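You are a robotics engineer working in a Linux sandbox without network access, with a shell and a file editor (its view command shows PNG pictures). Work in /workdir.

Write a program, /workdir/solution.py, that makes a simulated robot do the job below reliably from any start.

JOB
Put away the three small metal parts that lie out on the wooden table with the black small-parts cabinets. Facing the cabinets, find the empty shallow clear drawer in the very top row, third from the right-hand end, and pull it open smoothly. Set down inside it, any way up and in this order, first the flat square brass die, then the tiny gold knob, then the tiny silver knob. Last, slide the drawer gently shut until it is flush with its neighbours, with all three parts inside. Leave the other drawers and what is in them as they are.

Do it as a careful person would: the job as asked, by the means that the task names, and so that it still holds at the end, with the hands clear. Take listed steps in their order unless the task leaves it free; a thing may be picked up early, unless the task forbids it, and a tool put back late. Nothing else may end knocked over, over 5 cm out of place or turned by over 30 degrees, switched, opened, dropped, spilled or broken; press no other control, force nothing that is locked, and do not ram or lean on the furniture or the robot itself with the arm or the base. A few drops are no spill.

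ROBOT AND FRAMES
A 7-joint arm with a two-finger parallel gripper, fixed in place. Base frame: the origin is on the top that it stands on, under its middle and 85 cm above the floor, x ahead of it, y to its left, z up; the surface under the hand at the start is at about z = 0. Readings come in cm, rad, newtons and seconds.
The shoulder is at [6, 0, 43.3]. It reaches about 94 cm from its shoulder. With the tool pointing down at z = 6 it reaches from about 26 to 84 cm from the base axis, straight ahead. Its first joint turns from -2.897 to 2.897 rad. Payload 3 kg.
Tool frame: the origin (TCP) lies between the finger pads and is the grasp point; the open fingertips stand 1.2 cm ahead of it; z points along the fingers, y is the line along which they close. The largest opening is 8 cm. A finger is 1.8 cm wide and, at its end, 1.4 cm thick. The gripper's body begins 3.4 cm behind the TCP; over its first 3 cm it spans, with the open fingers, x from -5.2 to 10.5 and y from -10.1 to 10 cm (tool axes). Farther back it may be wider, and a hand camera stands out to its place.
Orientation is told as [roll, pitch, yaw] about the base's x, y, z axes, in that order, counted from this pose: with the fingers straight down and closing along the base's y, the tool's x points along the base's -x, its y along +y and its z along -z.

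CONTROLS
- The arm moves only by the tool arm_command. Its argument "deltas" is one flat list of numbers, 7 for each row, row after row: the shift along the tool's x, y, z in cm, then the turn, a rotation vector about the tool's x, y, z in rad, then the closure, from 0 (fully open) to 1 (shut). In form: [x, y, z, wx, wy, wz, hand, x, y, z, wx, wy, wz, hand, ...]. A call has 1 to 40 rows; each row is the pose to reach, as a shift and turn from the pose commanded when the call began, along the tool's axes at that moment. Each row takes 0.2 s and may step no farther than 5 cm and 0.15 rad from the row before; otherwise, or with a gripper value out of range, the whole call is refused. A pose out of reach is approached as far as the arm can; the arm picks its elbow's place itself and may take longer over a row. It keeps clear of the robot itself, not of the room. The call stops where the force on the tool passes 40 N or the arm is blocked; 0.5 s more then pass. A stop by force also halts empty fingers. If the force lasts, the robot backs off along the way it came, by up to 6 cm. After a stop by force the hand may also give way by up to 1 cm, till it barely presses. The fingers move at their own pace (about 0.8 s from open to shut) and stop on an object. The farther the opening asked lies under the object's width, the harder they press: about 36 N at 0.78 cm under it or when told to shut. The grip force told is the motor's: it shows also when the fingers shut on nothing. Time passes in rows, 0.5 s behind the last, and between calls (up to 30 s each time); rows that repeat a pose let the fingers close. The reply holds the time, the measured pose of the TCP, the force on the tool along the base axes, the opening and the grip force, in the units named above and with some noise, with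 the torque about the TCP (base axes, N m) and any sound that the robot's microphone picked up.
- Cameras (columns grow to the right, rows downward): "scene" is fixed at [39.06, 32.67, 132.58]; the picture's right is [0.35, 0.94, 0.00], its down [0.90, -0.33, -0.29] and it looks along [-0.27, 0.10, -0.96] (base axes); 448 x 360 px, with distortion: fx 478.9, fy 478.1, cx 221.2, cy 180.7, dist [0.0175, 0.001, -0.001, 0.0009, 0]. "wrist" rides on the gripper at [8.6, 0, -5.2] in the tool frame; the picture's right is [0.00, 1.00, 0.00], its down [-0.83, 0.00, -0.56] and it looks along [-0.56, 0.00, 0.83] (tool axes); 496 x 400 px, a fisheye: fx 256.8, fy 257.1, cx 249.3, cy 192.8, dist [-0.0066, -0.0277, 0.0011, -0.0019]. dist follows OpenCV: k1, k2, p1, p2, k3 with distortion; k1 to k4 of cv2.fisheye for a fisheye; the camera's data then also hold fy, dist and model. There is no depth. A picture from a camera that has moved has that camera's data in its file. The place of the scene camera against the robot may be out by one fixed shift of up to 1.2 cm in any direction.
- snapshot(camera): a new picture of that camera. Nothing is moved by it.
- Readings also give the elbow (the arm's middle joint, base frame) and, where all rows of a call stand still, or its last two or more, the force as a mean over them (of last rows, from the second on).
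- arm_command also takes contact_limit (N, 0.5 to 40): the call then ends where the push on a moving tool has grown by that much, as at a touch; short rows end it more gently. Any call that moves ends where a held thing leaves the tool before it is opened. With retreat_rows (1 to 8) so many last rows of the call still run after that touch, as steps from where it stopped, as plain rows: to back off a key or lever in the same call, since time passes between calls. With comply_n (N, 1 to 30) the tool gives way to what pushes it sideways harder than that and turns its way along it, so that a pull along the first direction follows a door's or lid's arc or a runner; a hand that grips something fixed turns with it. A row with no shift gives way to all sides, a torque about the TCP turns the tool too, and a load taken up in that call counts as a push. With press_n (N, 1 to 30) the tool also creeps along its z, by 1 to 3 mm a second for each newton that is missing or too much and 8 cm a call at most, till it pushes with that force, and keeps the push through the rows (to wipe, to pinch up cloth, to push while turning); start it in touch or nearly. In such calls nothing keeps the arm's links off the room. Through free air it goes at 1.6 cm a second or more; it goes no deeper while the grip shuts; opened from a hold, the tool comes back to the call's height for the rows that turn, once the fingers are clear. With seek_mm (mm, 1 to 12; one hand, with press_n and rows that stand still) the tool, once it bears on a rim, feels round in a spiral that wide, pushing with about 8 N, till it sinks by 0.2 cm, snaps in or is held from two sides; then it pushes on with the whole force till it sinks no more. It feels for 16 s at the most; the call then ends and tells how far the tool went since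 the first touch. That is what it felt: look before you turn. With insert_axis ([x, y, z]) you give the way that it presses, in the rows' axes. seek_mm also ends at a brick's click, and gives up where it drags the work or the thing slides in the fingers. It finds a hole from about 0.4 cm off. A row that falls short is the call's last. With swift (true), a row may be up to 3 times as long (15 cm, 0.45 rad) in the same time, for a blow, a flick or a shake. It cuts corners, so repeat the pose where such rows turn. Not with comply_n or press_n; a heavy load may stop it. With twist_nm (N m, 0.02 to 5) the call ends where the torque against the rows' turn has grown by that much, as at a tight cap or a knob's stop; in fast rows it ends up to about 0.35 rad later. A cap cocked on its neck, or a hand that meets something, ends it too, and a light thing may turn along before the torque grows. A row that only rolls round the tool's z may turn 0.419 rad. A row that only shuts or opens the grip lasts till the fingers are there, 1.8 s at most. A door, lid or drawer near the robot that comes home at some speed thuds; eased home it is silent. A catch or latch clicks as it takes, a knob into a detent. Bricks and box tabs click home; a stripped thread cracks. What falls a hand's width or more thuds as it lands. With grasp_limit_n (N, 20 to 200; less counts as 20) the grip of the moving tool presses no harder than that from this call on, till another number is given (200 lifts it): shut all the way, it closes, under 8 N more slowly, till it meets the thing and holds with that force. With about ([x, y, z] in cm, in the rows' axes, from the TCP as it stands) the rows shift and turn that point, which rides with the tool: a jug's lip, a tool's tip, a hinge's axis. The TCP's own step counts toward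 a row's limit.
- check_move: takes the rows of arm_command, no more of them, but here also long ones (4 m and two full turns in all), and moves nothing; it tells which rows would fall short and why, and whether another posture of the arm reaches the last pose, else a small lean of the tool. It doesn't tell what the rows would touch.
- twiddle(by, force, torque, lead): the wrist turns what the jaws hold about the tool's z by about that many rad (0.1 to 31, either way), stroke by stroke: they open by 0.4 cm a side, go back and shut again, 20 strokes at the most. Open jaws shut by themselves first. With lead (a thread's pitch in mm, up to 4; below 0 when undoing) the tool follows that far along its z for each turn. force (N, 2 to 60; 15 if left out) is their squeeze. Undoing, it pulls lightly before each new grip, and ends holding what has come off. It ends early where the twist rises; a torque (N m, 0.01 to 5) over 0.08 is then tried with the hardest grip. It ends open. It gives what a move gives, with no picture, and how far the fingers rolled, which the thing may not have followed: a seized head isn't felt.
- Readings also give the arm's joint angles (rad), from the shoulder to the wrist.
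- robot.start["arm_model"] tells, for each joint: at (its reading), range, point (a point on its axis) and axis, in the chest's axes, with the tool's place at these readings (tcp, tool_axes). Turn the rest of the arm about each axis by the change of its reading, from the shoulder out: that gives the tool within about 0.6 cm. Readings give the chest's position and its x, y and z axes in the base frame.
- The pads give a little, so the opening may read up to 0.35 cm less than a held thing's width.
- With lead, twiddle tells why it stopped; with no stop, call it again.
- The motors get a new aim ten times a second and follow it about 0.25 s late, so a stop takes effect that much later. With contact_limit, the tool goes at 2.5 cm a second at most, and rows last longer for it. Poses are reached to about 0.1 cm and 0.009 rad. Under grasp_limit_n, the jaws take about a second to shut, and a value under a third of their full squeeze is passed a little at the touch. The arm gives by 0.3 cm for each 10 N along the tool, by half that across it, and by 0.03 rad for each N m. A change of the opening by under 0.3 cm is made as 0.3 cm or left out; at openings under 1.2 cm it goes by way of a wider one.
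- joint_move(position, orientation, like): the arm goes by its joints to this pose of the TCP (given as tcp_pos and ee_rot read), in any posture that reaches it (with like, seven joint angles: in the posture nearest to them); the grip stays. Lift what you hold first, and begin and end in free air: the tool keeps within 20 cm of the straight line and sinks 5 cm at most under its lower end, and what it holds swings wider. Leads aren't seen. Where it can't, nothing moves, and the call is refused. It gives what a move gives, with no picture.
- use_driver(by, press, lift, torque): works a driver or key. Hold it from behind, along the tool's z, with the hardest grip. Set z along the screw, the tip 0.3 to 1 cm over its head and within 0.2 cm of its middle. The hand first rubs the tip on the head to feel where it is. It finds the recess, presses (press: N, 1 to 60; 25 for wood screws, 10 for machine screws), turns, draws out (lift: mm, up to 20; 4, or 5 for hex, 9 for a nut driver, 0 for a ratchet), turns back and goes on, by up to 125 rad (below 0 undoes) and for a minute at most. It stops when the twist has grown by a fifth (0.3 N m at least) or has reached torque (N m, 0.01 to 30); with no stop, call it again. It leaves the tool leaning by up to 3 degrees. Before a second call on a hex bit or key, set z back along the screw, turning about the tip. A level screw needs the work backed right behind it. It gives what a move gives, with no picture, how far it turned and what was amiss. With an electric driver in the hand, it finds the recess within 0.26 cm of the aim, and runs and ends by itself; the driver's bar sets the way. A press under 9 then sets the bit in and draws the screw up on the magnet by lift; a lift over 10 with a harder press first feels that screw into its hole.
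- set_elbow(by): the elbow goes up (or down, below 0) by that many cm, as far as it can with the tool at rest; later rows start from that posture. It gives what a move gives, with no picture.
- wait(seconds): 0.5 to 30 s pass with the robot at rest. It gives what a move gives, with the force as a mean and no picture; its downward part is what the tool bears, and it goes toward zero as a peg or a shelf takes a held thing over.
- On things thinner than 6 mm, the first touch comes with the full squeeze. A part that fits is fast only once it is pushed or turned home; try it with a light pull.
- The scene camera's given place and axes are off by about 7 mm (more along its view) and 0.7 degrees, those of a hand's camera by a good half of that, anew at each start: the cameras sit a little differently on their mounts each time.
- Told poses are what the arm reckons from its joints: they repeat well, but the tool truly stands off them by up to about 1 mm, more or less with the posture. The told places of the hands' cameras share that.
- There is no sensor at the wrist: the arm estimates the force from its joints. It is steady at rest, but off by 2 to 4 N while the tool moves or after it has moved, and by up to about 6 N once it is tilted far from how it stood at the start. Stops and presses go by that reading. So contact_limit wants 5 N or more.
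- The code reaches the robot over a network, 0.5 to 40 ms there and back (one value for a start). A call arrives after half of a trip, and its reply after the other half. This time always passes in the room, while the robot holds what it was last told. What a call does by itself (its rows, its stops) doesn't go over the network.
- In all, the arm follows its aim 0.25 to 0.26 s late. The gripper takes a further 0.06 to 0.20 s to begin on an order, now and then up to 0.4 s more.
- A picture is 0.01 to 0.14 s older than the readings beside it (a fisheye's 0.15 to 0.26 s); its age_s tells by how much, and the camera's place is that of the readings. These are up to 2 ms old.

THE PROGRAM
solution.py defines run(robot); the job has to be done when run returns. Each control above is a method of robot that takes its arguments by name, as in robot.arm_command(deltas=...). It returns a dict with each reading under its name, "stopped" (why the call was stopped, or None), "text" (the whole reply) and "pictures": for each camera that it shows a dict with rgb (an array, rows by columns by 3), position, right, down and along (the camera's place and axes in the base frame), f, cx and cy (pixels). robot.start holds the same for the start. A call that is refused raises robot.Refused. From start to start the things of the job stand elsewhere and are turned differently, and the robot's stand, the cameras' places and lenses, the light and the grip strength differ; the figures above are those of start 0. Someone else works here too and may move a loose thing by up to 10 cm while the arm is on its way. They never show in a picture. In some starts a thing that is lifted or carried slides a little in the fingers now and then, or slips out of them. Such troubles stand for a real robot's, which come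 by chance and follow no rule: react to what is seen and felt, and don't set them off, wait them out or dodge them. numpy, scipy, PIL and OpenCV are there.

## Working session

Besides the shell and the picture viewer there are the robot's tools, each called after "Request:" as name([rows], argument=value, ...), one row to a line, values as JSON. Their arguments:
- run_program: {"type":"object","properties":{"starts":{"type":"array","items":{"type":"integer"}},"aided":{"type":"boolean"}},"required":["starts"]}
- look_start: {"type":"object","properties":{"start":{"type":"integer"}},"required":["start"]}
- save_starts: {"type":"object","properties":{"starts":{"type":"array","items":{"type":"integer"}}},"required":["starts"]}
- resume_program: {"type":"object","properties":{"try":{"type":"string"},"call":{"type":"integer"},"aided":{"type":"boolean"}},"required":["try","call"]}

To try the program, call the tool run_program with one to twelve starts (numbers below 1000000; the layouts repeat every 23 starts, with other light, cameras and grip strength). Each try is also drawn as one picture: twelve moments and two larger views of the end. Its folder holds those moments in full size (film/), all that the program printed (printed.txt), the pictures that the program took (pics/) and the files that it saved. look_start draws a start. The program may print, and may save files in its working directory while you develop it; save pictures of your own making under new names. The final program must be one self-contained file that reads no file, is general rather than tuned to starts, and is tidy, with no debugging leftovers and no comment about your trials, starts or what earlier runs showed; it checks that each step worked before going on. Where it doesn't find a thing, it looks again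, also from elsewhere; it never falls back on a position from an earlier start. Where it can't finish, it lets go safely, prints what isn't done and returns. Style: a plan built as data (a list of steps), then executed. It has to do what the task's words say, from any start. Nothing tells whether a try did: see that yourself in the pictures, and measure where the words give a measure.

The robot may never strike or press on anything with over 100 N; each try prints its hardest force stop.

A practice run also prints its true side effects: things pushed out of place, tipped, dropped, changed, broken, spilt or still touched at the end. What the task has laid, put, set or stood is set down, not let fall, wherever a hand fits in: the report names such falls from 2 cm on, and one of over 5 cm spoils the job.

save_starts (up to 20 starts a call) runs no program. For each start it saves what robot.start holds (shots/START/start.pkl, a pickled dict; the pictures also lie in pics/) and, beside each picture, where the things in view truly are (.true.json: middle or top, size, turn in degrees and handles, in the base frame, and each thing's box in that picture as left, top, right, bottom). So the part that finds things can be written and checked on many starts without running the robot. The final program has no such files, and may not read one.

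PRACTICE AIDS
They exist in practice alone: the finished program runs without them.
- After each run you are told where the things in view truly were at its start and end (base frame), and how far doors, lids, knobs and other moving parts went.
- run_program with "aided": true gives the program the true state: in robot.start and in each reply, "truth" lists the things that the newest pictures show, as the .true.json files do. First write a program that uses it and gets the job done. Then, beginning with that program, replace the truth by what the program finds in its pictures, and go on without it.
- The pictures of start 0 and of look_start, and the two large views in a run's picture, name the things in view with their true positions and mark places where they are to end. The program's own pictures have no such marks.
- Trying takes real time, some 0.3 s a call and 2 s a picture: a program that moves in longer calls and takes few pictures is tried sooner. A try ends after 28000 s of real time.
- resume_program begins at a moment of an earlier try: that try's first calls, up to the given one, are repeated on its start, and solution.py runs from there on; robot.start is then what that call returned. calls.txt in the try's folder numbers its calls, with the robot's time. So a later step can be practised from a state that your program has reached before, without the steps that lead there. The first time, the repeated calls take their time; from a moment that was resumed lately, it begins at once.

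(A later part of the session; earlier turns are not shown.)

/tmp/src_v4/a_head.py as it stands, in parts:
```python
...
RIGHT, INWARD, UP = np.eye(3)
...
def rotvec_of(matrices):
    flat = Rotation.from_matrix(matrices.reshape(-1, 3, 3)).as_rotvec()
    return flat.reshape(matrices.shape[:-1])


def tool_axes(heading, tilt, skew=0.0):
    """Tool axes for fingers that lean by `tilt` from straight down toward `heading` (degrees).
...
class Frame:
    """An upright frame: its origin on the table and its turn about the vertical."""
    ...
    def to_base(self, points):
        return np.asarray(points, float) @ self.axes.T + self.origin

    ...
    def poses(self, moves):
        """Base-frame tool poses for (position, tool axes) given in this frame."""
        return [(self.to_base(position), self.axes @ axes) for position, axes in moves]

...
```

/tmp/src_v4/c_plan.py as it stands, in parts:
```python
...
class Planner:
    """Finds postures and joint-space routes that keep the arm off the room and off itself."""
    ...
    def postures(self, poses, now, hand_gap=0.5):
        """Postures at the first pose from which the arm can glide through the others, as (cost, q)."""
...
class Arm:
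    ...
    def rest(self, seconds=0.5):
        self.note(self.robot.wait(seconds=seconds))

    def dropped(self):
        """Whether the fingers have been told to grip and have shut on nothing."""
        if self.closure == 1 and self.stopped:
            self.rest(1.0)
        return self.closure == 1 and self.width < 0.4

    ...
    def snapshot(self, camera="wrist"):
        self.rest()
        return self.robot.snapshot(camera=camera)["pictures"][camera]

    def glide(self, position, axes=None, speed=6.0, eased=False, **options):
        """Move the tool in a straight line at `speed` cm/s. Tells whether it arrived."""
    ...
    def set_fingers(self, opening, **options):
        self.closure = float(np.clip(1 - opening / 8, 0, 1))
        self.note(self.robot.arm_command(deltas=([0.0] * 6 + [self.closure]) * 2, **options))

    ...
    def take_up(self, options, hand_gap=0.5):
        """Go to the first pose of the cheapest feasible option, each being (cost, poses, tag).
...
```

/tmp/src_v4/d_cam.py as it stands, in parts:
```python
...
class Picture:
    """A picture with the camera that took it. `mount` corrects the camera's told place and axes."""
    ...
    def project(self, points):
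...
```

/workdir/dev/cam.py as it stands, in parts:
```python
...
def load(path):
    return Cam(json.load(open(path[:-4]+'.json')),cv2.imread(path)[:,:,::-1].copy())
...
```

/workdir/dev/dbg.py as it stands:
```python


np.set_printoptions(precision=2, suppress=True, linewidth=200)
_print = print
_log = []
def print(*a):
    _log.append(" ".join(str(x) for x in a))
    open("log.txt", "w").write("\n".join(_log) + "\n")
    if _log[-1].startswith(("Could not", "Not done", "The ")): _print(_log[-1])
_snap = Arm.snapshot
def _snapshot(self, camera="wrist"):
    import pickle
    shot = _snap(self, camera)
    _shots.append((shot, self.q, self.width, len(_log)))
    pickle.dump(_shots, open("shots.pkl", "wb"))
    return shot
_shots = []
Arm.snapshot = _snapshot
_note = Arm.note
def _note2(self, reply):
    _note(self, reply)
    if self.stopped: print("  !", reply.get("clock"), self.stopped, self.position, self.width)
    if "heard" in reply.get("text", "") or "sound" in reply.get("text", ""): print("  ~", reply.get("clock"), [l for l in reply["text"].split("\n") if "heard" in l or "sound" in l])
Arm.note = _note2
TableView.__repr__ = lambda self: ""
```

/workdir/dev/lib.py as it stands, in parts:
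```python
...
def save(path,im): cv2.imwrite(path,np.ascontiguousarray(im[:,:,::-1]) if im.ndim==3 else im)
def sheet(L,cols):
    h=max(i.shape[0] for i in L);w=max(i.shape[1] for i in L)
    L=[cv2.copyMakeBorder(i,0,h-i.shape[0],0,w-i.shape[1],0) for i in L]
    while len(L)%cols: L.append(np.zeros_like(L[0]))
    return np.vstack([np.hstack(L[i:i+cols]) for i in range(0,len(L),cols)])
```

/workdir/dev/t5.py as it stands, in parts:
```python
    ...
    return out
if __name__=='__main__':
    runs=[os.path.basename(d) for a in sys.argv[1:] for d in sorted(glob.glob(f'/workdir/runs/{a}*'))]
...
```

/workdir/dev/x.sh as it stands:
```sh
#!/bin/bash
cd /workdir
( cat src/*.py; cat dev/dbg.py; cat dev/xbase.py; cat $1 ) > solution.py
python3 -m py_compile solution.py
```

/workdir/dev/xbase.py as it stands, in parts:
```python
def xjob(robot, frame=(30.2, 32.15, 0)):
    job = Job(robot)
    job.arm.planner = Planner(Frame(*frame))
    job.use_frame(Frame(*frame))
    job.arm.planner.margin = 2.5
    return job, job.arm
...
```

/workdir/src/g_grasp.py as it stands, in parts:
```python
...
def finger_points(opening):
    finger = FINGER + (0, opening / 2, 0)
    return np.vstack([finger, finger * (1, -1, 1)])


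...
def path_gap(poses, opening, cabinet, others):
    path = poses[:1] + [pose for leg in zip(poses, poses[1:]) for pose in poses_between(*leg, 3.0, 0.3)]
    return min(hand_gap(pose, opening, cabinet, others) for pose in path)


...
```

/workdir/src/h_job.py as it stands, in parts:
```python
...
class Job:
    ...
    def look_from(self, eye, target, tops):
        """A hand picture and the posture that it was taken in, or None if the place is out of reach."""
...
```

```bash
cd /workdir; cat > dev/slips.py <<'EOF'
import glob,re,collections,sys
tot=collections.Counter(); lost=collections.Counter()
for f in sorted(glob.glob('runs/*/log.txt')):
    run=f.split('/')[1]
    if run[:3]<sys.argv[1]: continue
    L=open(f).read().split('\n'); seq=[]; cur=None
    for l in L:
        m=re.match(r"close Grasp\(.*tilt=(\d+).*reach=([\d.]+)\) Part\(kind='(\w+)'",l)
        if m: cur=(m[3] if m[3]=='die' else 'knob',int(m[1]))
        m=re.match(r"grip ([\d.]+)",l)
        if m and cur and (3.5<float(m[1])<4.4 if cur[0]=='die' else .8<float(m[1])<2.4): seq.append([cur,False])
        if l.startswith('dropped') and seq: seq[-1][1]=True
    for c,d in seq: tot[c]+=1; lost[c]+=d
    if any(d for c,d in seq): print(run,' '.join('%s%d%s'%(c[0][0],c[1],'!' if d else '') for c,d in seq))
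for c in sorted(tot): print(c,lost[c],'/',tot[c])
EOF
python3 dev/slips.py 010; cat dev/show.py | head -40; cat runs/039_start135/calls.txt | sed -n 25,60p | cut -c1-200
```

```text
026_start20 d55!
026_start7 k56 k54! d33 k0 k33
027_start20 d55 d15 d33 k48 k0 k0 k0! k0
028_start2 d33 d55! d55 d15 d33! d33 k0 k48! k33!
031_start119 d33! d33 k0 k18
032_start131 d33! d33 k0 k0
032_start132 d33! d33 k0 k0
032_start135 d55 d15 d55! d55! d55 d15 d55 d15 d55 d15! d55 d15! d15 d55! d15
032_start145 d55! d55 d15 k56 d33 k48 k0
039_start135 d55! d55!
039_start140 d33 d55! d55! d55 d15 d33 d33
039_start158 d55 d15! d15 d55! d55!
039_start181 d55 d15 d55 d15 d55! d55! d55 d15! d33
('die', 15) 4 / 24
('die', 33) 4 / 38
('die', 45) 0 / 2
('die', 55) 14 / 35
('knob', 0) 1 / 54
('knob', 18) 0 / 4
('knob', 33) 1 / 8
('knob', 48) 1 / 8
('knob', 54) 1 / 4
('knob', 56) 0 / 5
import sys; sys.path.insert(0,'/workdir/dev')
from lib import *
run=sys.argv[1]; S=pickle.load(open(f'/workdir/runs/{run}/shots.pkl','rb'))
idx=eval(sys.argv[2]) if len(sys.argv)>2 else range(len(S))
L=[]
for i in idx:
    im=S[i][0]['rgb'].copy(); cv2.putText(im,str(i%len(S)),(5,20),0,0.7,(255,255,0),2); L.append(im)
save('/tmp/s.png',sheet(L,int(sys.argv[3]) if len(sys.argv)>3 else 3)); print(len(S))
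25 33.6 s joint_move
26 34.9 s joint_move
27 35.9 s wait
28 35.9 s snapshot
29 39.2 s arm_command
30 41.9 s arm_command
31 43.4 s arm_command
32 44.9 s arm_command
33 47.0 s arm_command
34 50.1 s arm_command
35 51.2 s arm_command
36 52.5 s joint_move
37 53.8 s joint_move
38 54.8 s wait
39 54.8 s snapshot
40 56.1 s arm_command
41 57.4 s joint_move
42 58.5 s joint_move
43 59.6 s wait
44 59.6 s snapshot
45 63.0 s arm_command
46 65.5 s arm_command
47 67.3 s arm_command
48 69.2 s arm_command
49 72.3 s arm_command
50 73.8 s arm_command
51 75.0 s joint_move
52 76.1 s joint_move
53 77.1 s wait
54 77.1 s snapshot
55 78.4 s arm_command
56 79.6 s joint_move
57 80.7 s joint_move
58 81.7 s wait
59 81.7 s snapshot
60 85.2 s arm_command
```

View /workdir/runs/039_start140/film.png

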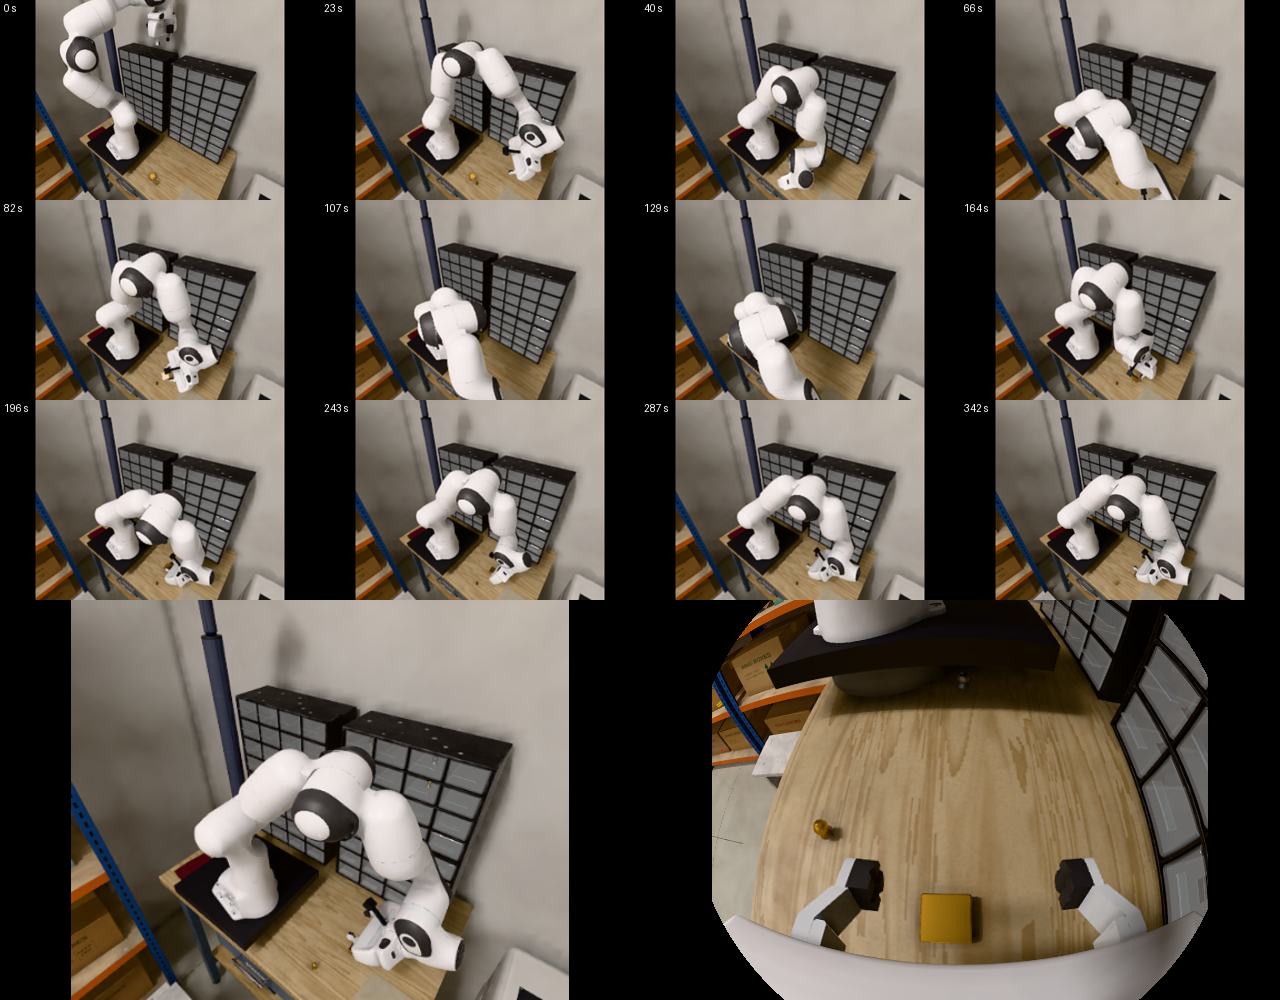

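```bash
cd /workdir; cat dev/xbase.py; cat dev/lib.py; grep -h -B3 -A3 "left the tool" runs/031_start119/log.txt runs/032_start131/log.txt runs/032_start132/log.txt | cut -c1-160; ls runs/039_start140/ runs/039_start140/pics | head -30
```

```text
def xjob(robot, frame=(30.2, 32.15, 0)):
    job = Job(robot)
    job.arm.planner = Planner(Frame(*frame))
    job.use_frame(Frame(*frame))
    job.arm.planner.margin = 2.5
    return job, job.arm
def skewed(t, rho=0, psi=0):
    return tool_axes(180 + psi, t) @ turn([np.radians(rho), 0, 0])
def limit(arm, p0, R, d, n=39):
    """first row that falls short when going from p0 along d"""
    import re
    rv = rotvec_of(arm.axes.T @ R)
    rows = [np.r_[(p0 + d * i - arm.position) @ arm.axes, rv, arm.closure] for i in range(n)]
    text = arm.robot.check_move(deltas=np.ravel(rows).tolist())["text"]
    m = re.search(r"fall short: row (\d+)", text)
    if not m: return None, text
    k = int(m.group(1)) - 1
    s = re.search(r"\(row \d+: (.*?); short by ([\d.]+)", text)
    return p0 + d * k, s.groups() if s else text
def truth(arm, name=None):
    arm.rest()
    r = arm.robot.snapshot(camera="wrist")
    _shots.append((r["pictures"]["wrist"], arm.q, arm.width, len(_log)))
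    import pickle; pickle.dump(_shots, open("shots.pkl", "wb"))
    T = r["truth"]["things"] if isinstance(r["truth"], dict) else r["truth"]
    T = [t for t in T if t["name"] in ("brass die", "lid knob")]
    for t in T: print("   T", t)
    return T
def through(arm, poses, step=0.25, **kw):
    path, last = [], (arm.position, arm.axes)
    for p in poses:
        path += poses_between(last, p, step, 0.04); last = p
    rows = [np.r_[(p - arm.position) @ arm.axes, rotvec_of(arm.axes.T @ R), arm.closure] for p, R in path]
    print("rows", len(rows))
    arm.note(arm.robot.arm_command(deltas=np.ravel(rows).tolist(), **kw))
    print(arm.position, arm.force)
import sys,glob,json,pickle,os
import numpy as np
np.set_printoptions(precision=2,suppress=True,linewidth=200)
def build(parts=None):
    src=''.join(open(f).read() for f in sorted(glob.glob('/workdir/src/*.py')))
    return src
G={}
exec(compile(build(),'sol','exec'),G)
globals().update({k:v for k,v in G.items() if not k.startswith('__')})
STARTS=sorted(int(s) for s in os.listdir('/workdir/shots'))
def start_of(s): return pickle.load(open(f'/workdir/shots/{s}/start.pkl','rb'))
def things(s):
    T=[]
    for s2 in STARTS:
        if s2%23!=s%23: continue
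        for cam in('scene','wrist'):
            for t in json.load(open(f'/workdir/shots/{s2}/pics/000_{cam}.true.json'))['things']:
                if not any(o['name']==t['name'] and o.get('centre')==t.get('centre') for o in T): T.append(t)
    return T
def true_frame(s):
    t=[t for t in things(s) if t['name'].startswith('third top second')][0]
    n=np.array(t['axis'][:2]); n/=np.linalg.norm(n); O=np.array(t['handles'][0][:2])-0.95*n
    return Frame(O[0],O[1],np.arctan2(n[0],-n[1]))
def load_pic(path,mount=np.zeros(6)):
    d=json.load(open(path[:-4]+'.json')); d['rgb']=cv2.imread(path)[:,:,::-1].copy(); return Picture(d,mount)
def save(path,im): cv2.imwrite(path,np.ascontiguousarray(im[:,:,::-1]) if im.ndim==3 else im)
def sheet(L,cols):
    h=max(i.shape[0] for i in L);w=max(i.shape[1] for i in L)
    L=[cv2.copyMakeBorder(i,0,h-i.shape[0],0,w-i.shape[1],0) for i in L]
    while len(L)%cols: L.append(np.zeros_like(L[0]))
    return np.vstack([np.hstack(L[i:i+cols]) for i in range(0,len(L),cols)])
beside Part(kind='gold', centre=array([29.27, 21.65,  1.45]), angle=None, score=np.float32(0.60007757), view=)
close Grasp(heading=np.int64(314), tilt=33, skew=0, reach=0.5) Part(kind='die', centre=array([26.08, 25.33,  0.6 ]), angle=np.int64(43), score=np.float32(0.9036
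grip 3.98 None [25.26 26.04  1.67] [25.33 26.12  1.75]
  ! 75.4 stopped in row 7: the held thing left the tool; the commanded pose is now the measured one [24.28 27.22  4.72] 2.99
lift 0.0 None
dropped at [22.8  28.91  9.  ]
found 1 Part(kind='die', centre=array([25.4 , 26.51,  0.6 ]), angle=np.int64(38), score=np.float32(0.8833086), view=)
--
close Grasp(heading=np.int64(248), tilt=33, skew=0, reach=0.5) Part(kind='die', centre=array([25.16, 26.62,  0.6 ]), angle=np.int64(68), score=np.float32(0.9427
grip 3.97 None [25.57 27.62  1.8 ] [25.57 27.63  1.75]
lift 3.97 None
  ! 77.7 the held thing left the tool; the commanded pose is now the measured one [40.53 39.63 23.36] 0.0
  ~ 77.7 ['heard: thud']
mismatch [ 0.8   0.22  0.09  1.9  -0.31  1.16  0.46] [ 0.    0.14  0.02  0.19  0.06 -0.17 -0.2 ]
carried 0.0 None
--
close Grasp(heading=np.int64(112), tilt=33, skew=0, reach=0.5) Part(kind='die', centre=array([36.27,  7.36,  0.6 ]), angle=np.int64(20), score=np.float32(0.8259
grip 3.97 None [36.58  6.39  1.79] [36.65  6.34  1.75]
lift 3.97 None
  ! 76.6 the held thing left the tool; the commanded pose is now the measured one [51.47  6.4  17.17] 0.0
  ~ 76.6 ['heard: thud']
mismatch [ 0.26  0.27 -0.26  2.2   1.02  0.9  -0.08] [ 0.06  0.08 -0.04  0.21  0.06 -0.12  0.09]
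carried 0.0 None
runs/039_start140/:
calls.txt
film
film.png
hops.txt
log.txt
pics
printed.txt
shots.pkl
solution.py

runs/039_start140/pics:
000_scene.json
000_scene.png
000_wrist.json
000_wrist.png
006_wrist.json
006_wrist.png
011_wrist.json
011_wrist.png
015_wrist.json
015_wrist.png
018_wrist.json
018_wrist.png
023_wrist.json
023_wrist.png
029_wrist.json
029_wrist.png
035_wrist.json
035_wrist.png
```

```bash
cd /workdir; python3 - <<'EOF'
import pickle
S=pickle.load(open('runs/039_start140/shots.pkl','rb'))
L=open('runs/039_start140/log.txt').read().split('\n')
for i,s in enumerate(S): print(i,s[3],L[s[3]][:110] if s[3]<len(L) else '')
EOF
```

```text
0 1 refit [30.04 32.25  6.28] [-0.36  0.14 -0.53  0.01 -0.    0.  ] 84
1 1 refit [30.04 32.25  6.28] [-0.36  0.14 -0.53  0.01 -0.    0.  ] 84
2 1 refit [30.04 32.25  6.28] [-0.36  0.14 -0.53  0.01 -0.    0.  ] 84
3 1 refit [30.04 32.25  6.28] [-0.36  0.14 -0.53  0.01 -0.    0.  ] 84
4 1 refit [30.04 32.25  6.28] [-0.36  0.14 -0.53  0.01 -0.    0.  ] 84
5 3 found 1 Part(kind='silver', centre=array([ 8.86, 11.67,  1.45]), angle=None, score=np.float32(0.72519195), vie
6 4 beside Part(kind='gold', centre=array([30.8 , -1.68,  1.45]), angle=None, score=np.float32(0.779585), view=)
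7 10 found 1 Part(kind='die', centre=array([38.  ,  6.26,  0.6 ]), angle=np.int64(45), score=np.float32(0.893354), 
8 11 close Grasp(heading=np.int64(135), tilt=55, skew=0, reach=0.5) Part(kind='die', centre=array([38.03,  6.27,  0
9 19 found 1 Part(kind='die', centre=array([36.38,  0.08,  0.6 ]), angle=np.int64(30), score=np.float32(0.9087245),
10 20 beside Part(kind='gold', centre=array([30.82, -1.68,  1.45]), angle=None, score=np.float32(0.85483503), view=)
11 28 found 1 Part(kind='die', centre=array([40.56, -1.78,  0.6 ]), angle=np.int64(17), score=np.float32(0.90237975)
12 29 beside Part(kind='gold', centre=array([30.83, -1.74,  1.45]), angle=None, score=np.float32(0.86509806), view=)
13 35 found 1 Part(kind='die', centre=array([37.94,  6.41,  2.  ]), angle=np.int64(0), score=np.float32(0.85774404),
14 36 close Grasp(heading=np.int64(270), tilt=15, skew=0, reach=2.5) Part(kind='die', centre=array([37.93,  6.43,  2
15 48 found 1 Part(kind='die', centre=array([30.13, 10.37,  0.6 ]), angle=np.int64(0), score=np.float32(0.89673245),
16 49 found 1 Part(kind='silver', centre=array([ 9.61, 11.77,  0.75]), angle=np.int64(183), score=np.float32(0.65435
17 50 close Grasp(heading=np.int64(180), tilt=33, skew=0, reach=0.5) Part(kind='die', centre=array([30.19, 10.4 ,  0
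18 55 found 1 Part(kind='die', centre=array([33.98, 10.37,  0.6 ]), angle=np.int64(0), score=np.float32(0.88874125),
19 56 close Grasp(heading=np.int64(180), tilt=33, skew=0, reach=0.5) Part(kind='die', centre=array([34.02, 10.4 ,  0
20 61 found 1 Part(kind='die', centre=array([37.97, 10.46,  0.6 ]), angle=np.int64(0), score=np.float32(0.8380392), 
21 62 close Grasp(heading=np.int64(90), tilt=55, skew=0, reach=0.5) None
22 63 found 2 Part(kind='die', centre=array([13.26, -4.1 ,  2.  ]), angle=np.int64(82), score=np.float32(0.54713047)
23 63 found 2 Part(kind='die', centre=array([13.26, -4.1 ,  2.  ]), angle=np.int64(82), score=np.float32(0.54713047)
24 64 found 1 Part(kind='silver', centre=array([ 9.76, 11.82,  0.75]), angle=np.int64(186), score=np.float32(0.67849
25 65 found 1 Part(kind='silver', centre=array([ 9.82, 11.81,  0.75]), angle=np.int64(186), score=np.float32(0.74051
26 66 found 1 Part(kind='silver', centre=array([ 9.81, 11.75,  0.75]), angle=np.int64(183), score=np.float32(0.74561
27 68 found 1 Part(kind='silver', centre=array([ 9.75, 11.83,  0.75]), angle=np.int64(186), score=np.float32(0.64016
28 69 found 1 Part(kind='silver', centre=array([ 9.04, 11.74,  1.45]), angle=None, score=np.float32(0.80153006), vie
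29 70 found 1 Part(kind='silver', centre=array([ 9.39, 11.7 ,  0.75]), angle=np.int64(165), score=np.float32(0.65422
30 71 found 1 Part(kind='silver', centre=array([ 9.03, 11.75,  1.45]), angle=None, score=np.float32(0.75267273), vie
31 72 found 1 Part(kind='silver', centre=array([ 9.38, 11.79,  0.75]), angle=np.int64(183), score=np.float32(0.71000
```

```bash
cd /workdir; python3 dev/show.py 039_start140 "[21,22,23,16,28,29]" 3
```

```text
32
```

View /tmp/s.png

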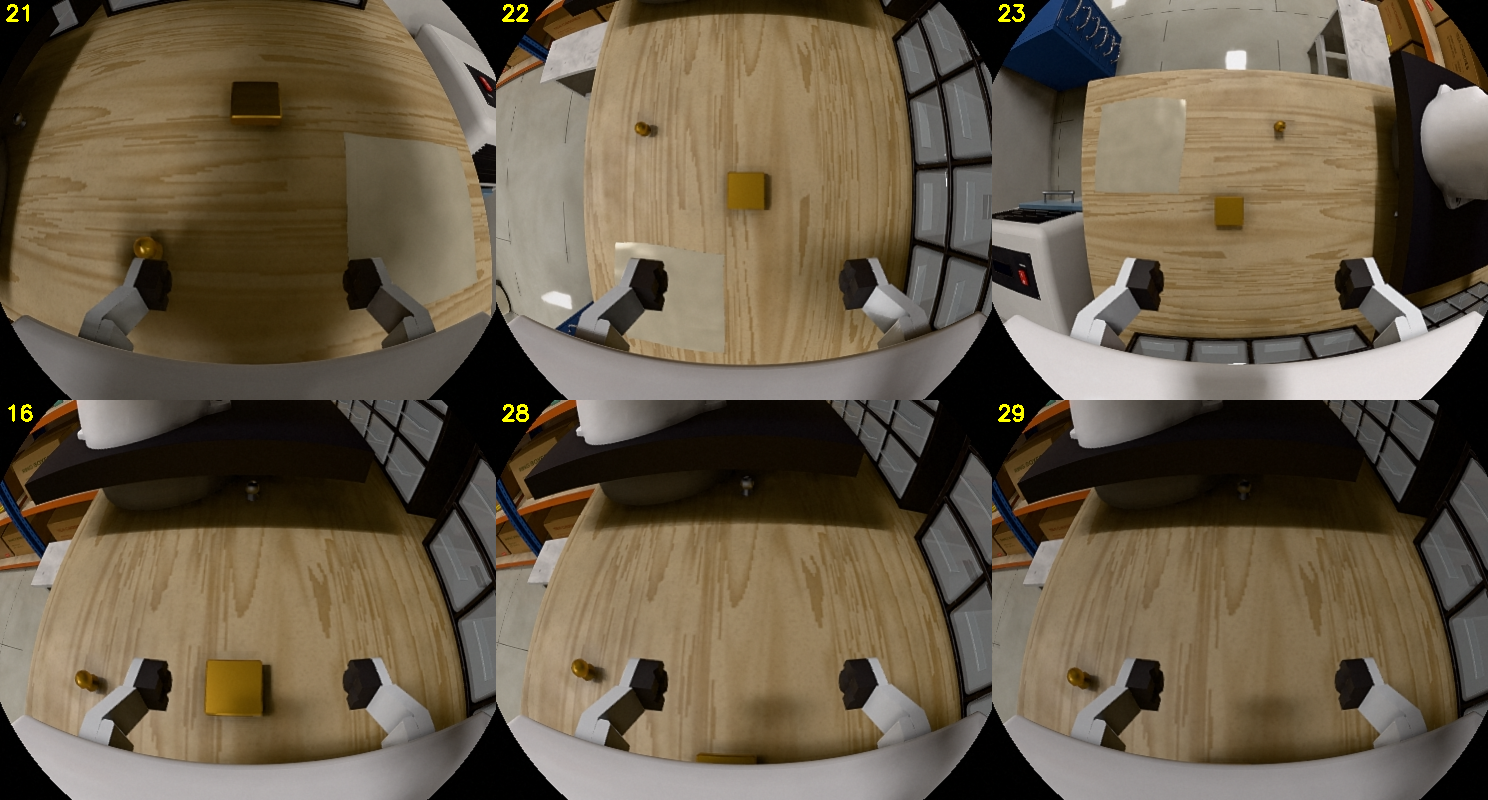

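```bash
cd /workdir/dev; cat > zoom.py <<'EOF'
from lib import *
def zoom(run,idx,pt):
    S=pickle.load(open(f'/workdir/runs/{run}/shots.pkl','rb')); L=[]
    for i in idx:
        P=Picture(S[i][0]); x,y=P.project(np.array(pt)).astype(int)
        im=cv2.copyMakeBorder(P.rgb,30,30,30,30,0)[y+8:y+52,x+8:x+52].astype(np.float32)
        im=np.clip((im/np.percentile(im,99.5))**0.7*255,0,255).astype(np.uint8)
        im=cv2.resize(im,None,fx=5,fy=5,interpolation=cv2.INTER_CUBIC); cv2.putText(im,run[-3:]+':'+str(i),(5,20),0,0.6,(255,255,0),2); L.append(im)
    return L
if __name__=='__main__':
    L=zoom('039_start140',[5,16,24,25,28,29],(9.2,11.7,1))
    for r in('039_start158','039_start181'):
        S=pickle.load(open(f'/workdir/runs/{r}/shots.pkl','rb')); T=open(f'/workdir/runs/{r}/log.txt').read().split('\n')
        idx=[i for i,s in enumerate(S) if s[3]<len(T) and "'gold'" in T[s[3]] and not T[s[3]].startswith(('seen','refit'))]
        print(r,[(i,T[S[i][3]].split('array(')[1][:32]) for i in idx])
        L+=zoom(r,idx[2:14] if '158' in r else idx[:6],(9.8 if '158' in r else 8.3,10,1))
    save('/tmp/s.png',sheet(L,6))
EOF
python3 zoom.py
```

```text
039_start158 [(5, '[8.65, 9.87, 1.45]), angle=None,'), (6, '[8.65, 9.87, 1.45]), angle=None,'), (7, '[8.65, 9.87, 1.45]), angle=None,'), (8, '[8.64, 9.97, 1.45]), angle=None,'), (15, '[10.76, 10.14,  0.75]), angle=np'), (16, '[10.55, 10.22,  1.45]), angle=No'), (17, '[10.95, 10.06,  0.75]), angle=np'), (18, '[11.  , 10.25,  0.75]), angle=np'), (19, '[10.47, 10.26,  1.45]), angle=No'), (20, '[10.5 , 10.12,  0.75]), angle=np'), (26, '[10.9 , 10.14,  0.75]), angle=np'), (27, '[11.4 , 10.35,  0.75]), angle=np'), (28, '[10.37, 10.22,  1.45]), angle=No'), (29, '[11.03, 10.05,  0.75]), angle=np'), (30, '[11.1 , 10.12,  0.75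]), angle=np'), (31, '[10.8 , 10.04,  0.75]), angle=np'), (32, '[10.97, 10.14,  0.75]), angle=np'), (33, '[11.02, 10.06,  0.75]), angle=np'), (34, '[10.68, 10.21,  0.75]), angle=np'), (35, '[11.2 ,  9.97,  0.75]), angle=np'), (36, '[10.99, 10.09,  0.75]), angle=np')]
039_start181 [(5, '[8.33, 9.9 , 1.45]), angle=None,'), (10, '[8.25, 9.65, 0.75]), angle=np.in'), (17, '[8.46, 9.78, 0.75]), angle=np.in'), (26, '[7.76, 9.61, 0.75]), angle=np.in'), (29, '[7.75, 9.68, 0.75]), angle=np.in'), (30, '[7.72, 9.63, 0.75]), angle=np.in')]
```

View /tmp/s.png

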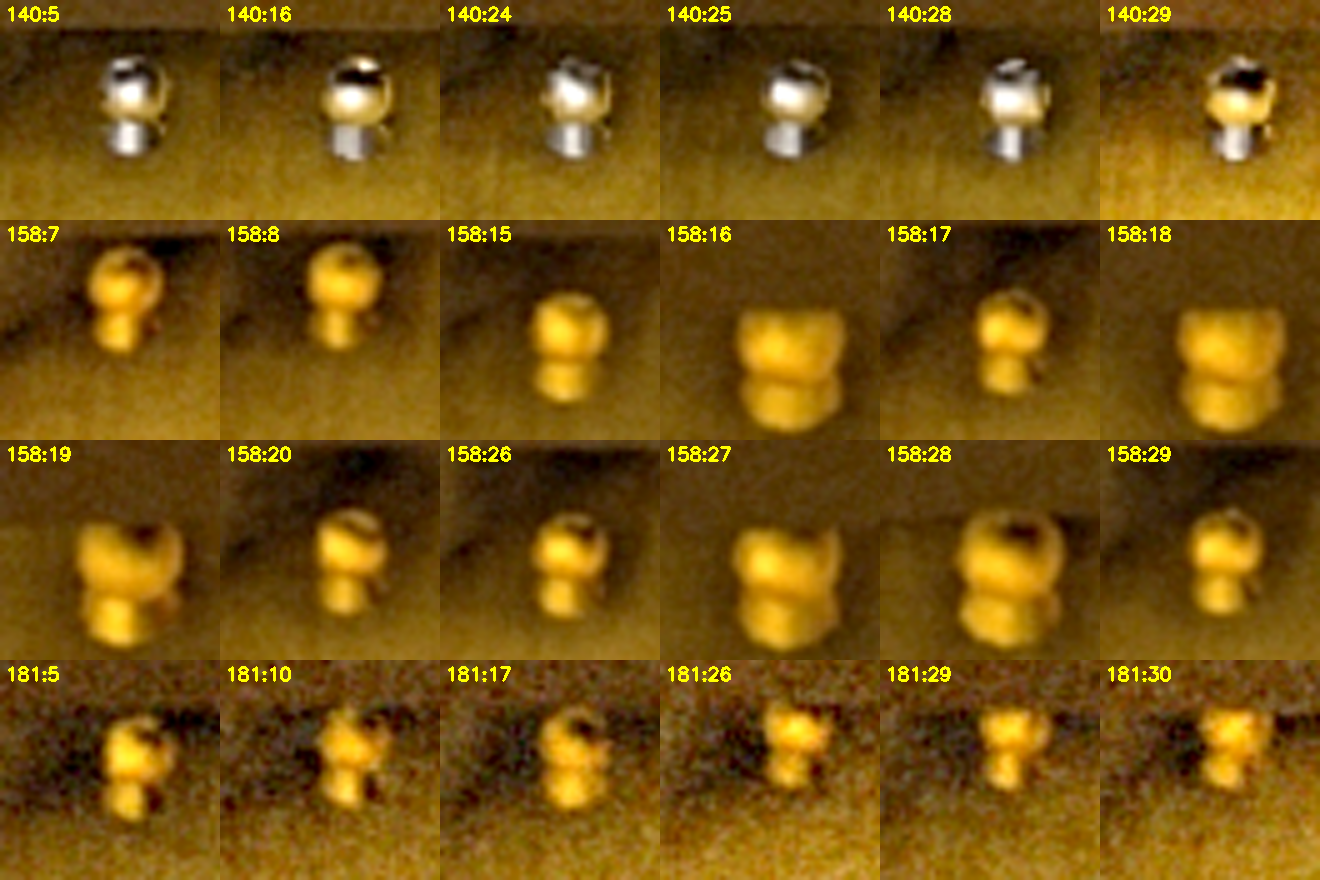

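```bash
cd /workdir; python3 - <<'EOF'
import json,glob
seen=set()
for f in glob.glob('shots/2*/pics/*.true.json'):
    for t in json.load(open(f))['things']:
        if t['name'] in('lid knob','brass die') and t['centre'][2]<5:
            k=(t['name'],tuple(t['size']))
            if k not in seen: seen.add(k); print(t)
EOF
sed -n 50,85p runs/039_start158/calls.txt | tr '\n' ';'; ls runs/039_start158/pics | grep png | tr '\n' ' '
```

```text
{'name': 'brass die', 'centre': [31.6, 20.6, 0.6], 'size': [4.0, 4.0, 1.2], 'yaw': -157.0, 'tilt': 0, 'foot_top_z': [0.0, 1.2], 'box': [213, 68, 230, 84]}
{'name': 'lid knob', 'centre': [25.6, 12.2, 1.1], 'size': [1.6, 1.5, 2.2], 'yaw': 170.0, 'tilt': 0, 'foot_top_z': [0.0, 2.2]}
50 73.0 s arm_command;51 74.3 s arm_command;52 76.5 s arm_command;53 77.6 s arm_command;54 80.5 s joint_move;55 83.4 s joint_move;56 84.5 s wait;57 84.5 s snapshot;58 85.8 s arm_command;59 87.5 s joint_move;60 88.5 s wait;61 88.6 s snapshot;62 90.7 s arm_command;63 92.8 s arm_command;64 94.2 s arm_command;65 95.6 s arm_command;66 97.6 s arm_command;67 99.3 s arm_command;68 101.0 s joint_move;69 102.1 s wait;70 102.1 s snapshot;71 103.6 s arm_command;72 105.3 s joint_move;73 106.3 s wait;74 106.4 s snapshot;75 108.5 s arm_command;76 110.6 s arm_command;77 112.5 s arm_command;78 114.2 s arm_command;79 116.0 s arm_command;80 118.6 s joint_move;81 118.6 s check_move;82 118.7 s check_move;83 118.7 s check_move;84 118.7 s check_move;85 121.5 s arm_command;000_scene.png 000_wrist.png 006_wrist.png 010_wrist.png 014_wrist.png 017_wrist.png 022_wrist.png 028_wrist.png 033_wrist.png 038_wrist.png 042_wrist.png 048_wrist.png 071_wrist.png 076_wrist.png 087_wrist.png 092_wrist.png 122_wrist.png 128_wrist.png 134_wrist.png 139_wrist.png 145_wrist.png 148_wrist.png 153_wrist.png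 159_wrist.png 172_wrist.png 177_wrist.png 194_wrist.png 197_wrist.png 206_wrist.png 211_wrist.png 216_wrist.png 221_wrist.png 231_wrist.png 241_wrist.png 247_wrist.png 257_wrist.png 266_wrist.png 276_wrist.png 285_wrist.png 
```

```bash
cd /workdir; sed -i 's/Planner(Frame(\*frame))/Planner(Frame(*frame), job.seen)/' dev/xbase.py; cat >> dev/xbase.py <<'EOF'
def tt(arm, tag=""):
    arm.rest()
    r = arm.robot.snapshot(camera="wrist")
    _shots.append((r["pictures"]["wrist"], arm.q, arm.width, len(_log)))
    import pickle; pickle.dump(_shots, open("shots.pkl", "wb"))
    T = r["truth"]["things"] if isinstance(r["truth"], dict) else r["truth"]
    out = {}
    s = "%s tcp %s tilt %.1f w %.2f F %s" % (tag, arm.position, np.degrees(np.arccos(-arm.axes[2, 2])), arm.width, arm.force)
    for t in T:
        if t["name"] in ("brass die", "lid knob") and t["centre"][2] < 30:
            c = np.array(t["centre"]); out.setdefault(t["name"], t)
            s += " | %s %s tilt %s" % (t["name"][-4:], c, t.get("tilt"))
            if t["name"] == "brass die": s += " in tool %s z %s" % ((c - arm.position) @ arm.axes, t.get("foot_top_z"))
    print(s)
    return out
EOF
cat > dev/e11.py <<'EOF'
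def run(robot):
    job,arm=xjob(robot); arm.closure=1
    tt(arm,'start')
    L=tool_axes(180,80); H=tool_axes(180,78.8)
    arm.glide(np.array([16.6,10.77,5]),L); tt(arm,'out')
    arm.glide(np.array([12.11,10.77,4.9]),L,speed=2); tt(arm,'pass')
    arm.glide(np.array([11.91,10.77,4.42]),H,speed=.6); tt(arm,'hook')
    for d in(.5,1,2,3,5,8):
        arm.glide(np.array([11.91+d,10.77,4.42]),H,speed=2.5); tt(arm,'d%s'%d)
    arm.glide(np.array([25,10.77,9.]),L); tt(arm,'end')
EOF
dev/x.sh dev/e11.py
```

```text
(no output)
```

Request:
resume_program(try="039_start158", call=80, aided=true)

```text
start 158: the program ran to its end; ended at 147 s after 32 calls; force stops 0; side effects: brass die is still touched; picture: runs/040_start158/film.png
truly, at the start (base frame, cm): third top second small parts cabinet drawer middle [30.2, 39.5, 54.9], slid to 0.0 (shut 0.0, open 12.5); brass die middle [29.4, -2.2, 0.6], turned 44.0 degrees; lid knob middle [54.1, 11.9, 1.1], turned 64.0 degrees; third top third small parts cabinet drawer middle [39.9, 39.5, 54.9], slid to 0.0 (shut 0.0, open 12.5); third top right small parts cabinet drawer middle [49.6, 39.5, 54.9], slid to 0.0 (shut 0.0, open 12.5)
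truly, at the end (base frame, cm): third top second small parts cabinet drawer middle [30.2, 39.5, 54.9], slid to 0.0 (shut 0.0, open 12.5); brass die middle [22.6, 10.7, 8.3], turned -90.0 degrees; lid knob middle [12.0, 10.1, 1.1], turned 173.0 degrees; box hinge leaf middle [20.5, 39.0, 8.5], turned to 0.0 degrees (shut 0.0, open 150.0); third left small parts cabinet drawer middle [20.5, 39.5, 10.2], slid to 0.0 (shut 0.0, open 12.5); third second small parts cabinet drawer middle [30.2, 39.5, 10.2], slid to 0.0 (shut 0.0, open 12.5); box hinge leaf middle [20.5, 39.0, 1.2], turned to 0.0 degrees (shut 0.0, open 150.0); bottom left small parts cabinet drawer middle [20.5, 39.5, 2.9], slid to 0.0 (shut 0.0, open 12.5); bottom second small parts cabinet drawer middle [30.2, 39.5, 2.9], slid to 0.0 (shut 0.0, open 12.5); satin lining middle [51.7, 0.7, 0.1], its own corners [[59.1, 7.5, 0.1], [45.3, 7.9, 0.1], [44.5, -5.9, 0.1], [58.3, -6.2, 0.2]], 100% lying open; second left small parts cabinet drawer middle [20.5, 39.5, 17.5], slid to 0.0 (shut 0.0, open 12.5); second second small parts cabinet drawer middle [30.2, 39.5, 17.5], slid to 0.0 (shut 0.0, open 12.5); box hinge middle [20.5, 40.1, 1.5], turned 180.0 degrees; third third small parts cabinet drawer middle [39.9, 39.5, 10.2], slid to 0.0 (shut 0.0, open 12.5); bottom third small parts cabinet drawer middle [39.9, 39.5, 2.9], slid to 0.0 (shut 0.0, open 12.5); top left small parts cabinet drawer middle [20.5, 39.5, 24.8], slid to 0.0 (shut 0.0, open 12.5)
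truly, parts that move: third top second small parts cabinet drawer slides from 0 (shut) to 125 (open) mm: 0 at the start, 0 to 0 on the way, 0 at the end; third top third small parts cabinet drawer slides from 0 (shut) to 125 (open) mm: 0 at the start, 0 to 0 on the way, 0 at the end; third top right small parts cabinet drawer slides from 0 (shut) to 125 (open) mm: 0 at the start, 0 to 0 on the way, 0 at the end; third second third small parts cabinet drawer slides from 0 (shut) to 125 (open) mm: 0 at the start, 0 to 0 on the way, 0 at the end; third second right small parts cabinet drawer slides from 0 (shut) to 125 (open) mm: 0 at the start, 0 to 0 on the way, 0 at the end; third second second small parts cabinet drawer slides from 0 (shut) to 125 (open) mm: 0 at the start, 0 to 0 on the way, 0 at the end; third third third small parts cabinet drawer slides from 0 (shut) to 125 (open) mm: 0 at the start, 0 to 0 on the way, 0 at the end; third third right small parts cabinet drawer slides from 0 (shut) to 125 (open) mm: 0 at the start, 0 to 0 on the way, 0 at the end
```

```bash
cd /workdir; cat runs/040*/log.txt
```

```text
start tcp [27.64  9.97 10.98] tilt 80.0 w 3.97 F [ 4.1 -0.6 -7.7] |  die [25.3  9.9 10.1] tilt 155 in tool [-0.46 -0.07  2.46] z [8.7, 11.5] | knob [ 8.4 10.   1.1] tilt 0 | knob [54.1 11.9  1.1] tilt 0
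out tcp [16.58 10.74  5.04] tilt 80.0 w 3.97 F [ 4.5  1.  -7.3] |  die [14.2 10.7  4.2] tilt 155 in tool [-0.42 -0.04  2.49] z [2.7, 5.6] | knob [54.1 11.9  1.1] tilt 0
pass tcp [12.17 10.83  4.88] tilt 80.0 w 3.97 F [ 3.7 -0.7 -6.5] |  die [ 9.8 10.8  4. ] tilt 155 in tool [-0.45 -0.03  2.49] z [2.6, 5.4] | knob [54.1 11.9  1.1] tilt 0
hook tcp [11.91 10.75  4.44] tilt 78.9 w 3.97 F [ 3.4 -0.4 -5. ] |  die [ 9.6 10.7  3.5] tilt 154 in tool [-0.48 -0.04  2.45] z [2.1, 5.0] | knob [54.1 11.9  1.1] tilt 0
d0.5 tcp [12.37 10.81  4.45] tilt 78.8 w 3.97 F [ 2.9 -0.2 -4.6] |  die [10.  10.8  3.5] tilt 154 in tool [-0.47 -0.03  2.51] z [2.1, 5.0] | knob [54.1 11.9  1.1] tilt 0
d1 tcp [12.88 10.73  4.42] tilt 78.9 w 3.97 F [ 2.7 -0.2 -3.6] |  die [10.5 10.7  3.5] tilt 155 in tool [-0.44 -0.03  2.51] z [2.1, 5.0] | knob [54.1 11.9  1.1] tilt 0
d2 tcp [13.91 10.78  4.44] tilt 78.5 w 3.97 F [ 2.7 -0.6 -4.9] |  die [11.6 10.7  3.5] tilt 155 in tool [-0.46 -0.07  2.45] z [2.1, 5.0] | knob [54.1 11.9  1.1] tilt 0
d3 tcp [14.97 10.76  4.39] tilt 78.8 w 3.97 F [ 3.3 -1.3 -5.8] |  die [12.6 10.7  3.5] tilt 156 in tool [-0.41 -0.06  2.5 ] z [2.1, 4.9] | knob [54.1 11.9  1.1] tilt 0
d5 tcp [16.89 10.76  4.31] tilt 79.0 w 3.97 F [ 3.5 -1.3 -7.8] |  die [14.5 10.7  3.5] tilt 157 in tool [-0.34 -0.06  2.5 ] z [2.1, 4.9] | knob [54.1 11.9  1.1] tilt 0
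d8 tcp [19.86 10.83  4.43] tilt 78.9 w 3.97 F [ 3.3 -0.6 -7.7] |  die [17.5 10.8  3.6] tilt 156 in tool [-0.36 -0.03  2.48] z [2.2, 5.0] | knob [12.  10.1  1.1] tilt 0 | knob [54.1 11.9  1.1] tilt 0
end tcp [25.02 10.72  9.09] tilt 79.5 w 3.97 F [ 1.9 -0.9 -7.5] |  die [22.6 10.7  8.3] tilt 157 in tool [-0.34 -0.02  2.52] z [6.9, 9.6] | knob [12.  10.1  1.1] tilt 0 | knob [54.1 11.9  1.1] tilt 0
```

```bash
cd /workdir; cat > dev/e12.py <<'EOF'
def run(robot):
    job,arm=xjob(robot); arm.set_fingers(6.2)
    P=np.array([40,12,0.])
    print(arm.take_up([(0,[(P+9*UP,tool_axes(180,20)),(P+2*UP,tool_axes(180,0)),(P+2*UP,tool_axes(180,50))],None)]) is not None)
    for t in (0,20,33,45,50):
        A=tool_axes(180,t); z0=-(finger_points(6.2)@A[2]).min()
        arm.glide(P+(z0+1)*UP,A); arm.rest(); 
        s=''
        for dz in (.3,.15,0,-.1,-.2,-.3,-.4,-.5):
            arm.glide(P+(z0+dz)*UP,A,speed=.5); arm.rest(); s+=' %.2f:%.1f'%(arm.position[2]-z0,arm.force[2])
            if dz==.3: f0=arm.force[2]
            if arm.force[2]-f0>8: break
        print(t,round(z0,2),s)
        arm.glide(P+(z0+1)*UP,A)
EOF
dev/x.sh dev/e12.py; cat > dev/t9.py <<'EOF'
from lib import *
F=Frame(30.2,32.15,0); pl=Planner(F,{}); pl.margin=2.5
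def tip(c,h,t=50):
    fr=Frame(c[0],c[1],np.radians(h)); A=tool_axes(0,t); B=tool_axes(0,t-90)
    g=np.array([-1.6,0,1.6]); d=np.array([1.0,0,3.6]); L=tool_axes(0,33)
    return fr.poses([(np.array([-1.1,0,1.75])+1.4*UP-7*L[:,2],L),(g+np.array([-1.5,0,2]),A),(g,A),(g+2*UP,A),(d+UP,B),(d,B),(d-5*B[:,2],B)])
now=np.array([0.2,0.3,0,2.2,0,1.2,-1.5])
for y in (16,10,4,-2):
    for x in (26,30,34,38,42,48,54):
        s=''
        for h in range(0,360,30):
            P=tip((x,y),h)
            s+='.' if path_gap(P,6.2,F,[])<0.5 else ('#' if pl.postures(P,now) else '-')
        print('%d,%d %s'%(x,y,s),end='   ')
    print()
EOF
cd dev; time python3 t9.py
```

```text
26,16 .........-..   30,16 -....-.-.-..   34,16 --...---.-.-   38,16 --...---.-.-   42,16 --...---.-.-   48,16 --...---.-.-   54,16 --...---.-.-   
26,10 ...-.....-..   30,10 -.---..----.   34,10 ------------   38,10 ------------   42,10 -----------#   48,10 ------------   54,10 ------------   
26,4 ...#.....-..   30,4 -.-#-..--#-.   34,4 ---------#--   38,4 --#-----###-   42,4 --#-----####   48,4 --#------##-   54,4 ----------#-   
26,-2 ...-.....-..   30,-2 -.#--...---.   34,-2 --#-----##--   38,-2 --#-----###-   42,-2 --#-----###-   48,-2 ---------###   54,-2 ----------##   
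real	0m18.292s
user	0m18.293s
sys	0m0.135s
```

Request:
resume_program(try="039_start158", call=15)

```text
start 158: the program ran to its end; ended at 98 s after 66 calls; force stops 0; side effects: none; picture: runs/041_start158/film.png
truly, at the start (base frame, cm): third top second small parts cabinet drawer middle [30.2, 39.5, 54.9], slid to 0.0 (shut 0.0, open 12.5); brass die middle [29.4, -2.2, 0.6], turned 44.0 degrees; lid knob middle [54.1, 11.9, 1.1], turned 64.0 degrees; third top third small parts cabinet drawer middle [39.9, 39.5, 54.9], slid to 0.0 (shut 0.0, open 12.5); third top right small parts cabinet drawer middle [49.6, 39.5, 54.9], slid to 0.0 (shut 0.0, open 12.5)
truly, at the end (base frame, cm): third top second small parts cabinet drawer middle [30.2, 39.5, 54.9], slid to 0.0 (shut 0.0, open 12.5); brass die middle [29.4, -2.2, 0.6], turned 44.0 degrees; lid knob middle [8.4, 10.0, 1.1], turned 174.0 degrees; satin lining middle [51.7, 0.7, 0.1], its own corners [[59.1, 7.5, 0.1], [45.3, 7.9, 0.1], [44.5, -5.9, 0.1], [58.3, -6.2, 0.2]], 100% lying open; bottom third small parts cabinet drawer middle [39.9, 39.5, 2.9], slid to 0.0 (shut 0.0, open 12.5); third third small parts cabinet drawer middle [39.9, 39.5, 10.2], slid to 0.0 (shut 0.0, open 12.5); bottom second small parts cabinet drawer middle [30.2, 39.5, 2.9], slid to 0.0 (shut 0.0, open 12.5); bottom right small parts cabinet drawer middle [49.6, 39.5, 2.9], slid to 0.0 (shut 0.0, open 12.5); third second small parts cabinet drawer middle [30.2, 39.5, 10.2], slid to 0.0 (shut 0.0, open 12.5); third right small parts cabinet drawer middle [49.6, 39.5, 10.2], slid to 0.0 (shut 0.0, open 12.5); second third small parts cabinet drawer middle [39.9, 39.5, 17.5], slid to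 0.0 (shut 0.0, open 12.5); second second small parts cabinet drawer middle [30.2, 39.5, 17.5], slid to 0.0 (shut 0.0, open 12.5); second right small parts cabinet drawer middle [49.6, 39.5, 17.5], slid to 0.0 (shut 0.0, open 12.5); box hinge leaf middle [20.5, 39.0, 1.2], turned to 0.0 degrees (shut 0.0, open 150.0); bottom left small parts cabinet drawer middle [20.5, 39.5, 2.9], slid to 0.0 (shut 0.0, open 12.5); box hinge middle [20.5, 40.1, 1.5], turned 180.0 degrees
truly, parts that move: third top second small parts cabinet drawer slides from 0 (shut) to 125 (open) mm: 0 at the start, 0 to 0 on the way, 0 at the end; third top third small parts cabinet drawer slides from 0 (shut) to 125 (open) mm: 0 at the start, 0 to 0 on the way, 0 at the end; third top right small parts cabinet drawer slides from 0 (shut) to 125 (open) mm: 0 at the start, 0 to 0 on the way, 0 at the end; third second third small parts cabinet drawer slides from 0 (shut) to 125 (open) mm: 0 at the start, 0 to 0 on the way, 0 at the end; third second right small parts cabinet drawer slides from 0 (shut) to 125 (open) mm: 0 at the start, 0 to 0 on the way, 0 at the end; third second second small parts cabinet drawer slides from 0 (shut) to 125 (open) mm: 0 at the start, 0 to 0 on the way, 0 at the end; third third third small parts cabinet drawer slides from 0 (shut) to 125 (open) mm: 0 at the start, 0 to 0 on the way, 0 at the end; third third right small parts cabinet drawer slides from 0 (shut) to 125 (open) mm: 0 at the start, 0 to 0 on the way, 0 at the end
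```

```bash
cd /workdir; cat runs/041*/log.txt
```

```text
False
0 1.2  0.27:-0.2 0.17:0.0 0.04:0.8 0.04:2.3 0.05:9.1
20 1.44  0.32:-3.0 0.15:-3.3 0.02:-1.0 0.02:0.1 0.02:10.5
33 1.5  0.31:-2.3 0.15:-3.1 0.02:-3.0 0.02:2.8 0.02:10.2
45 1.48  0.28:-4.2 0.17:-4.2 0.02:-3.1 0.02:-0.7 0.02:7.9
50 1.46  0.24:-4.0 0.16:-3.8 0.02:-3.4 0.02:-1.5 0.02:5.0
```

```bash
cd /workdir; cat > dev/e13.py <<'EOF'
def run(robot):
    job,arm=xjob(robot); arm.set_fingers(6.2)
    job.look_from((8,-27,36),(2,-30,0),(-INWARD,-INWARD-RIGHT,RIGHT-INWARD))
    for n in range(16):
        T=tt(arm,'see')
        if 'brass die' not in T: print('gone'); return
        t=T['brass die']; c=np.array(t['centre'])
        tilt,z,back=[(55,1.87,1.64),(50,1.58,1.3),(33,1.75,1.1),(33,1.6,0.6)][n%4]
        opts=[]
        for h in t['yaw']+np.arange(0,360,90):
            A=tool_axes(h,tilt); fr=Frame(c[0],c[1],np.radians(h)); g=fr.to_base((-back,0,z))
            P=[(g+6*UP,A),(g,A)]
            if path_gap(P,6.2,job.cabinet,[])>0.5: opts.append((0,P,None))
        if n and np.linalg.norm(arm.position-c)<9:
            o=min(opts,key=lambda o:np.linalg.norm(rotvec_of(arm.axes.T@o[1][0][1]))); r=(o[1],None); arm.glide(*o[1][0])
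        else: r=arm.take_up(opts)
        if not r: print('no way'); return
        (above,(g,A)),_=r
        arm.glide(g+UP,A); arm.glide(g,A,speed=1); arm.set_fingers(0,grasp_limit_n=200); tt(arm,'--- grip %d %.2f'%(tilt,z))
        arm.glide(g+4.5*UP,A,eased=True); tt(arm,'up')
        if not arm.dropped():
            arm.glide(g+4.5*UP+(0,4,0),A,eased=True); arm.glide(g+4.5*UP,A,eased=True);  tt(arm,'back')
            arm.glide(g+0.1*UP,A,speed=2.5,contact_limit=6)
        arm.set_fingers(6.2); arm.glide(*above)
EOF
dev/x.sh dev/e13.py
```

```text
(no output)
```

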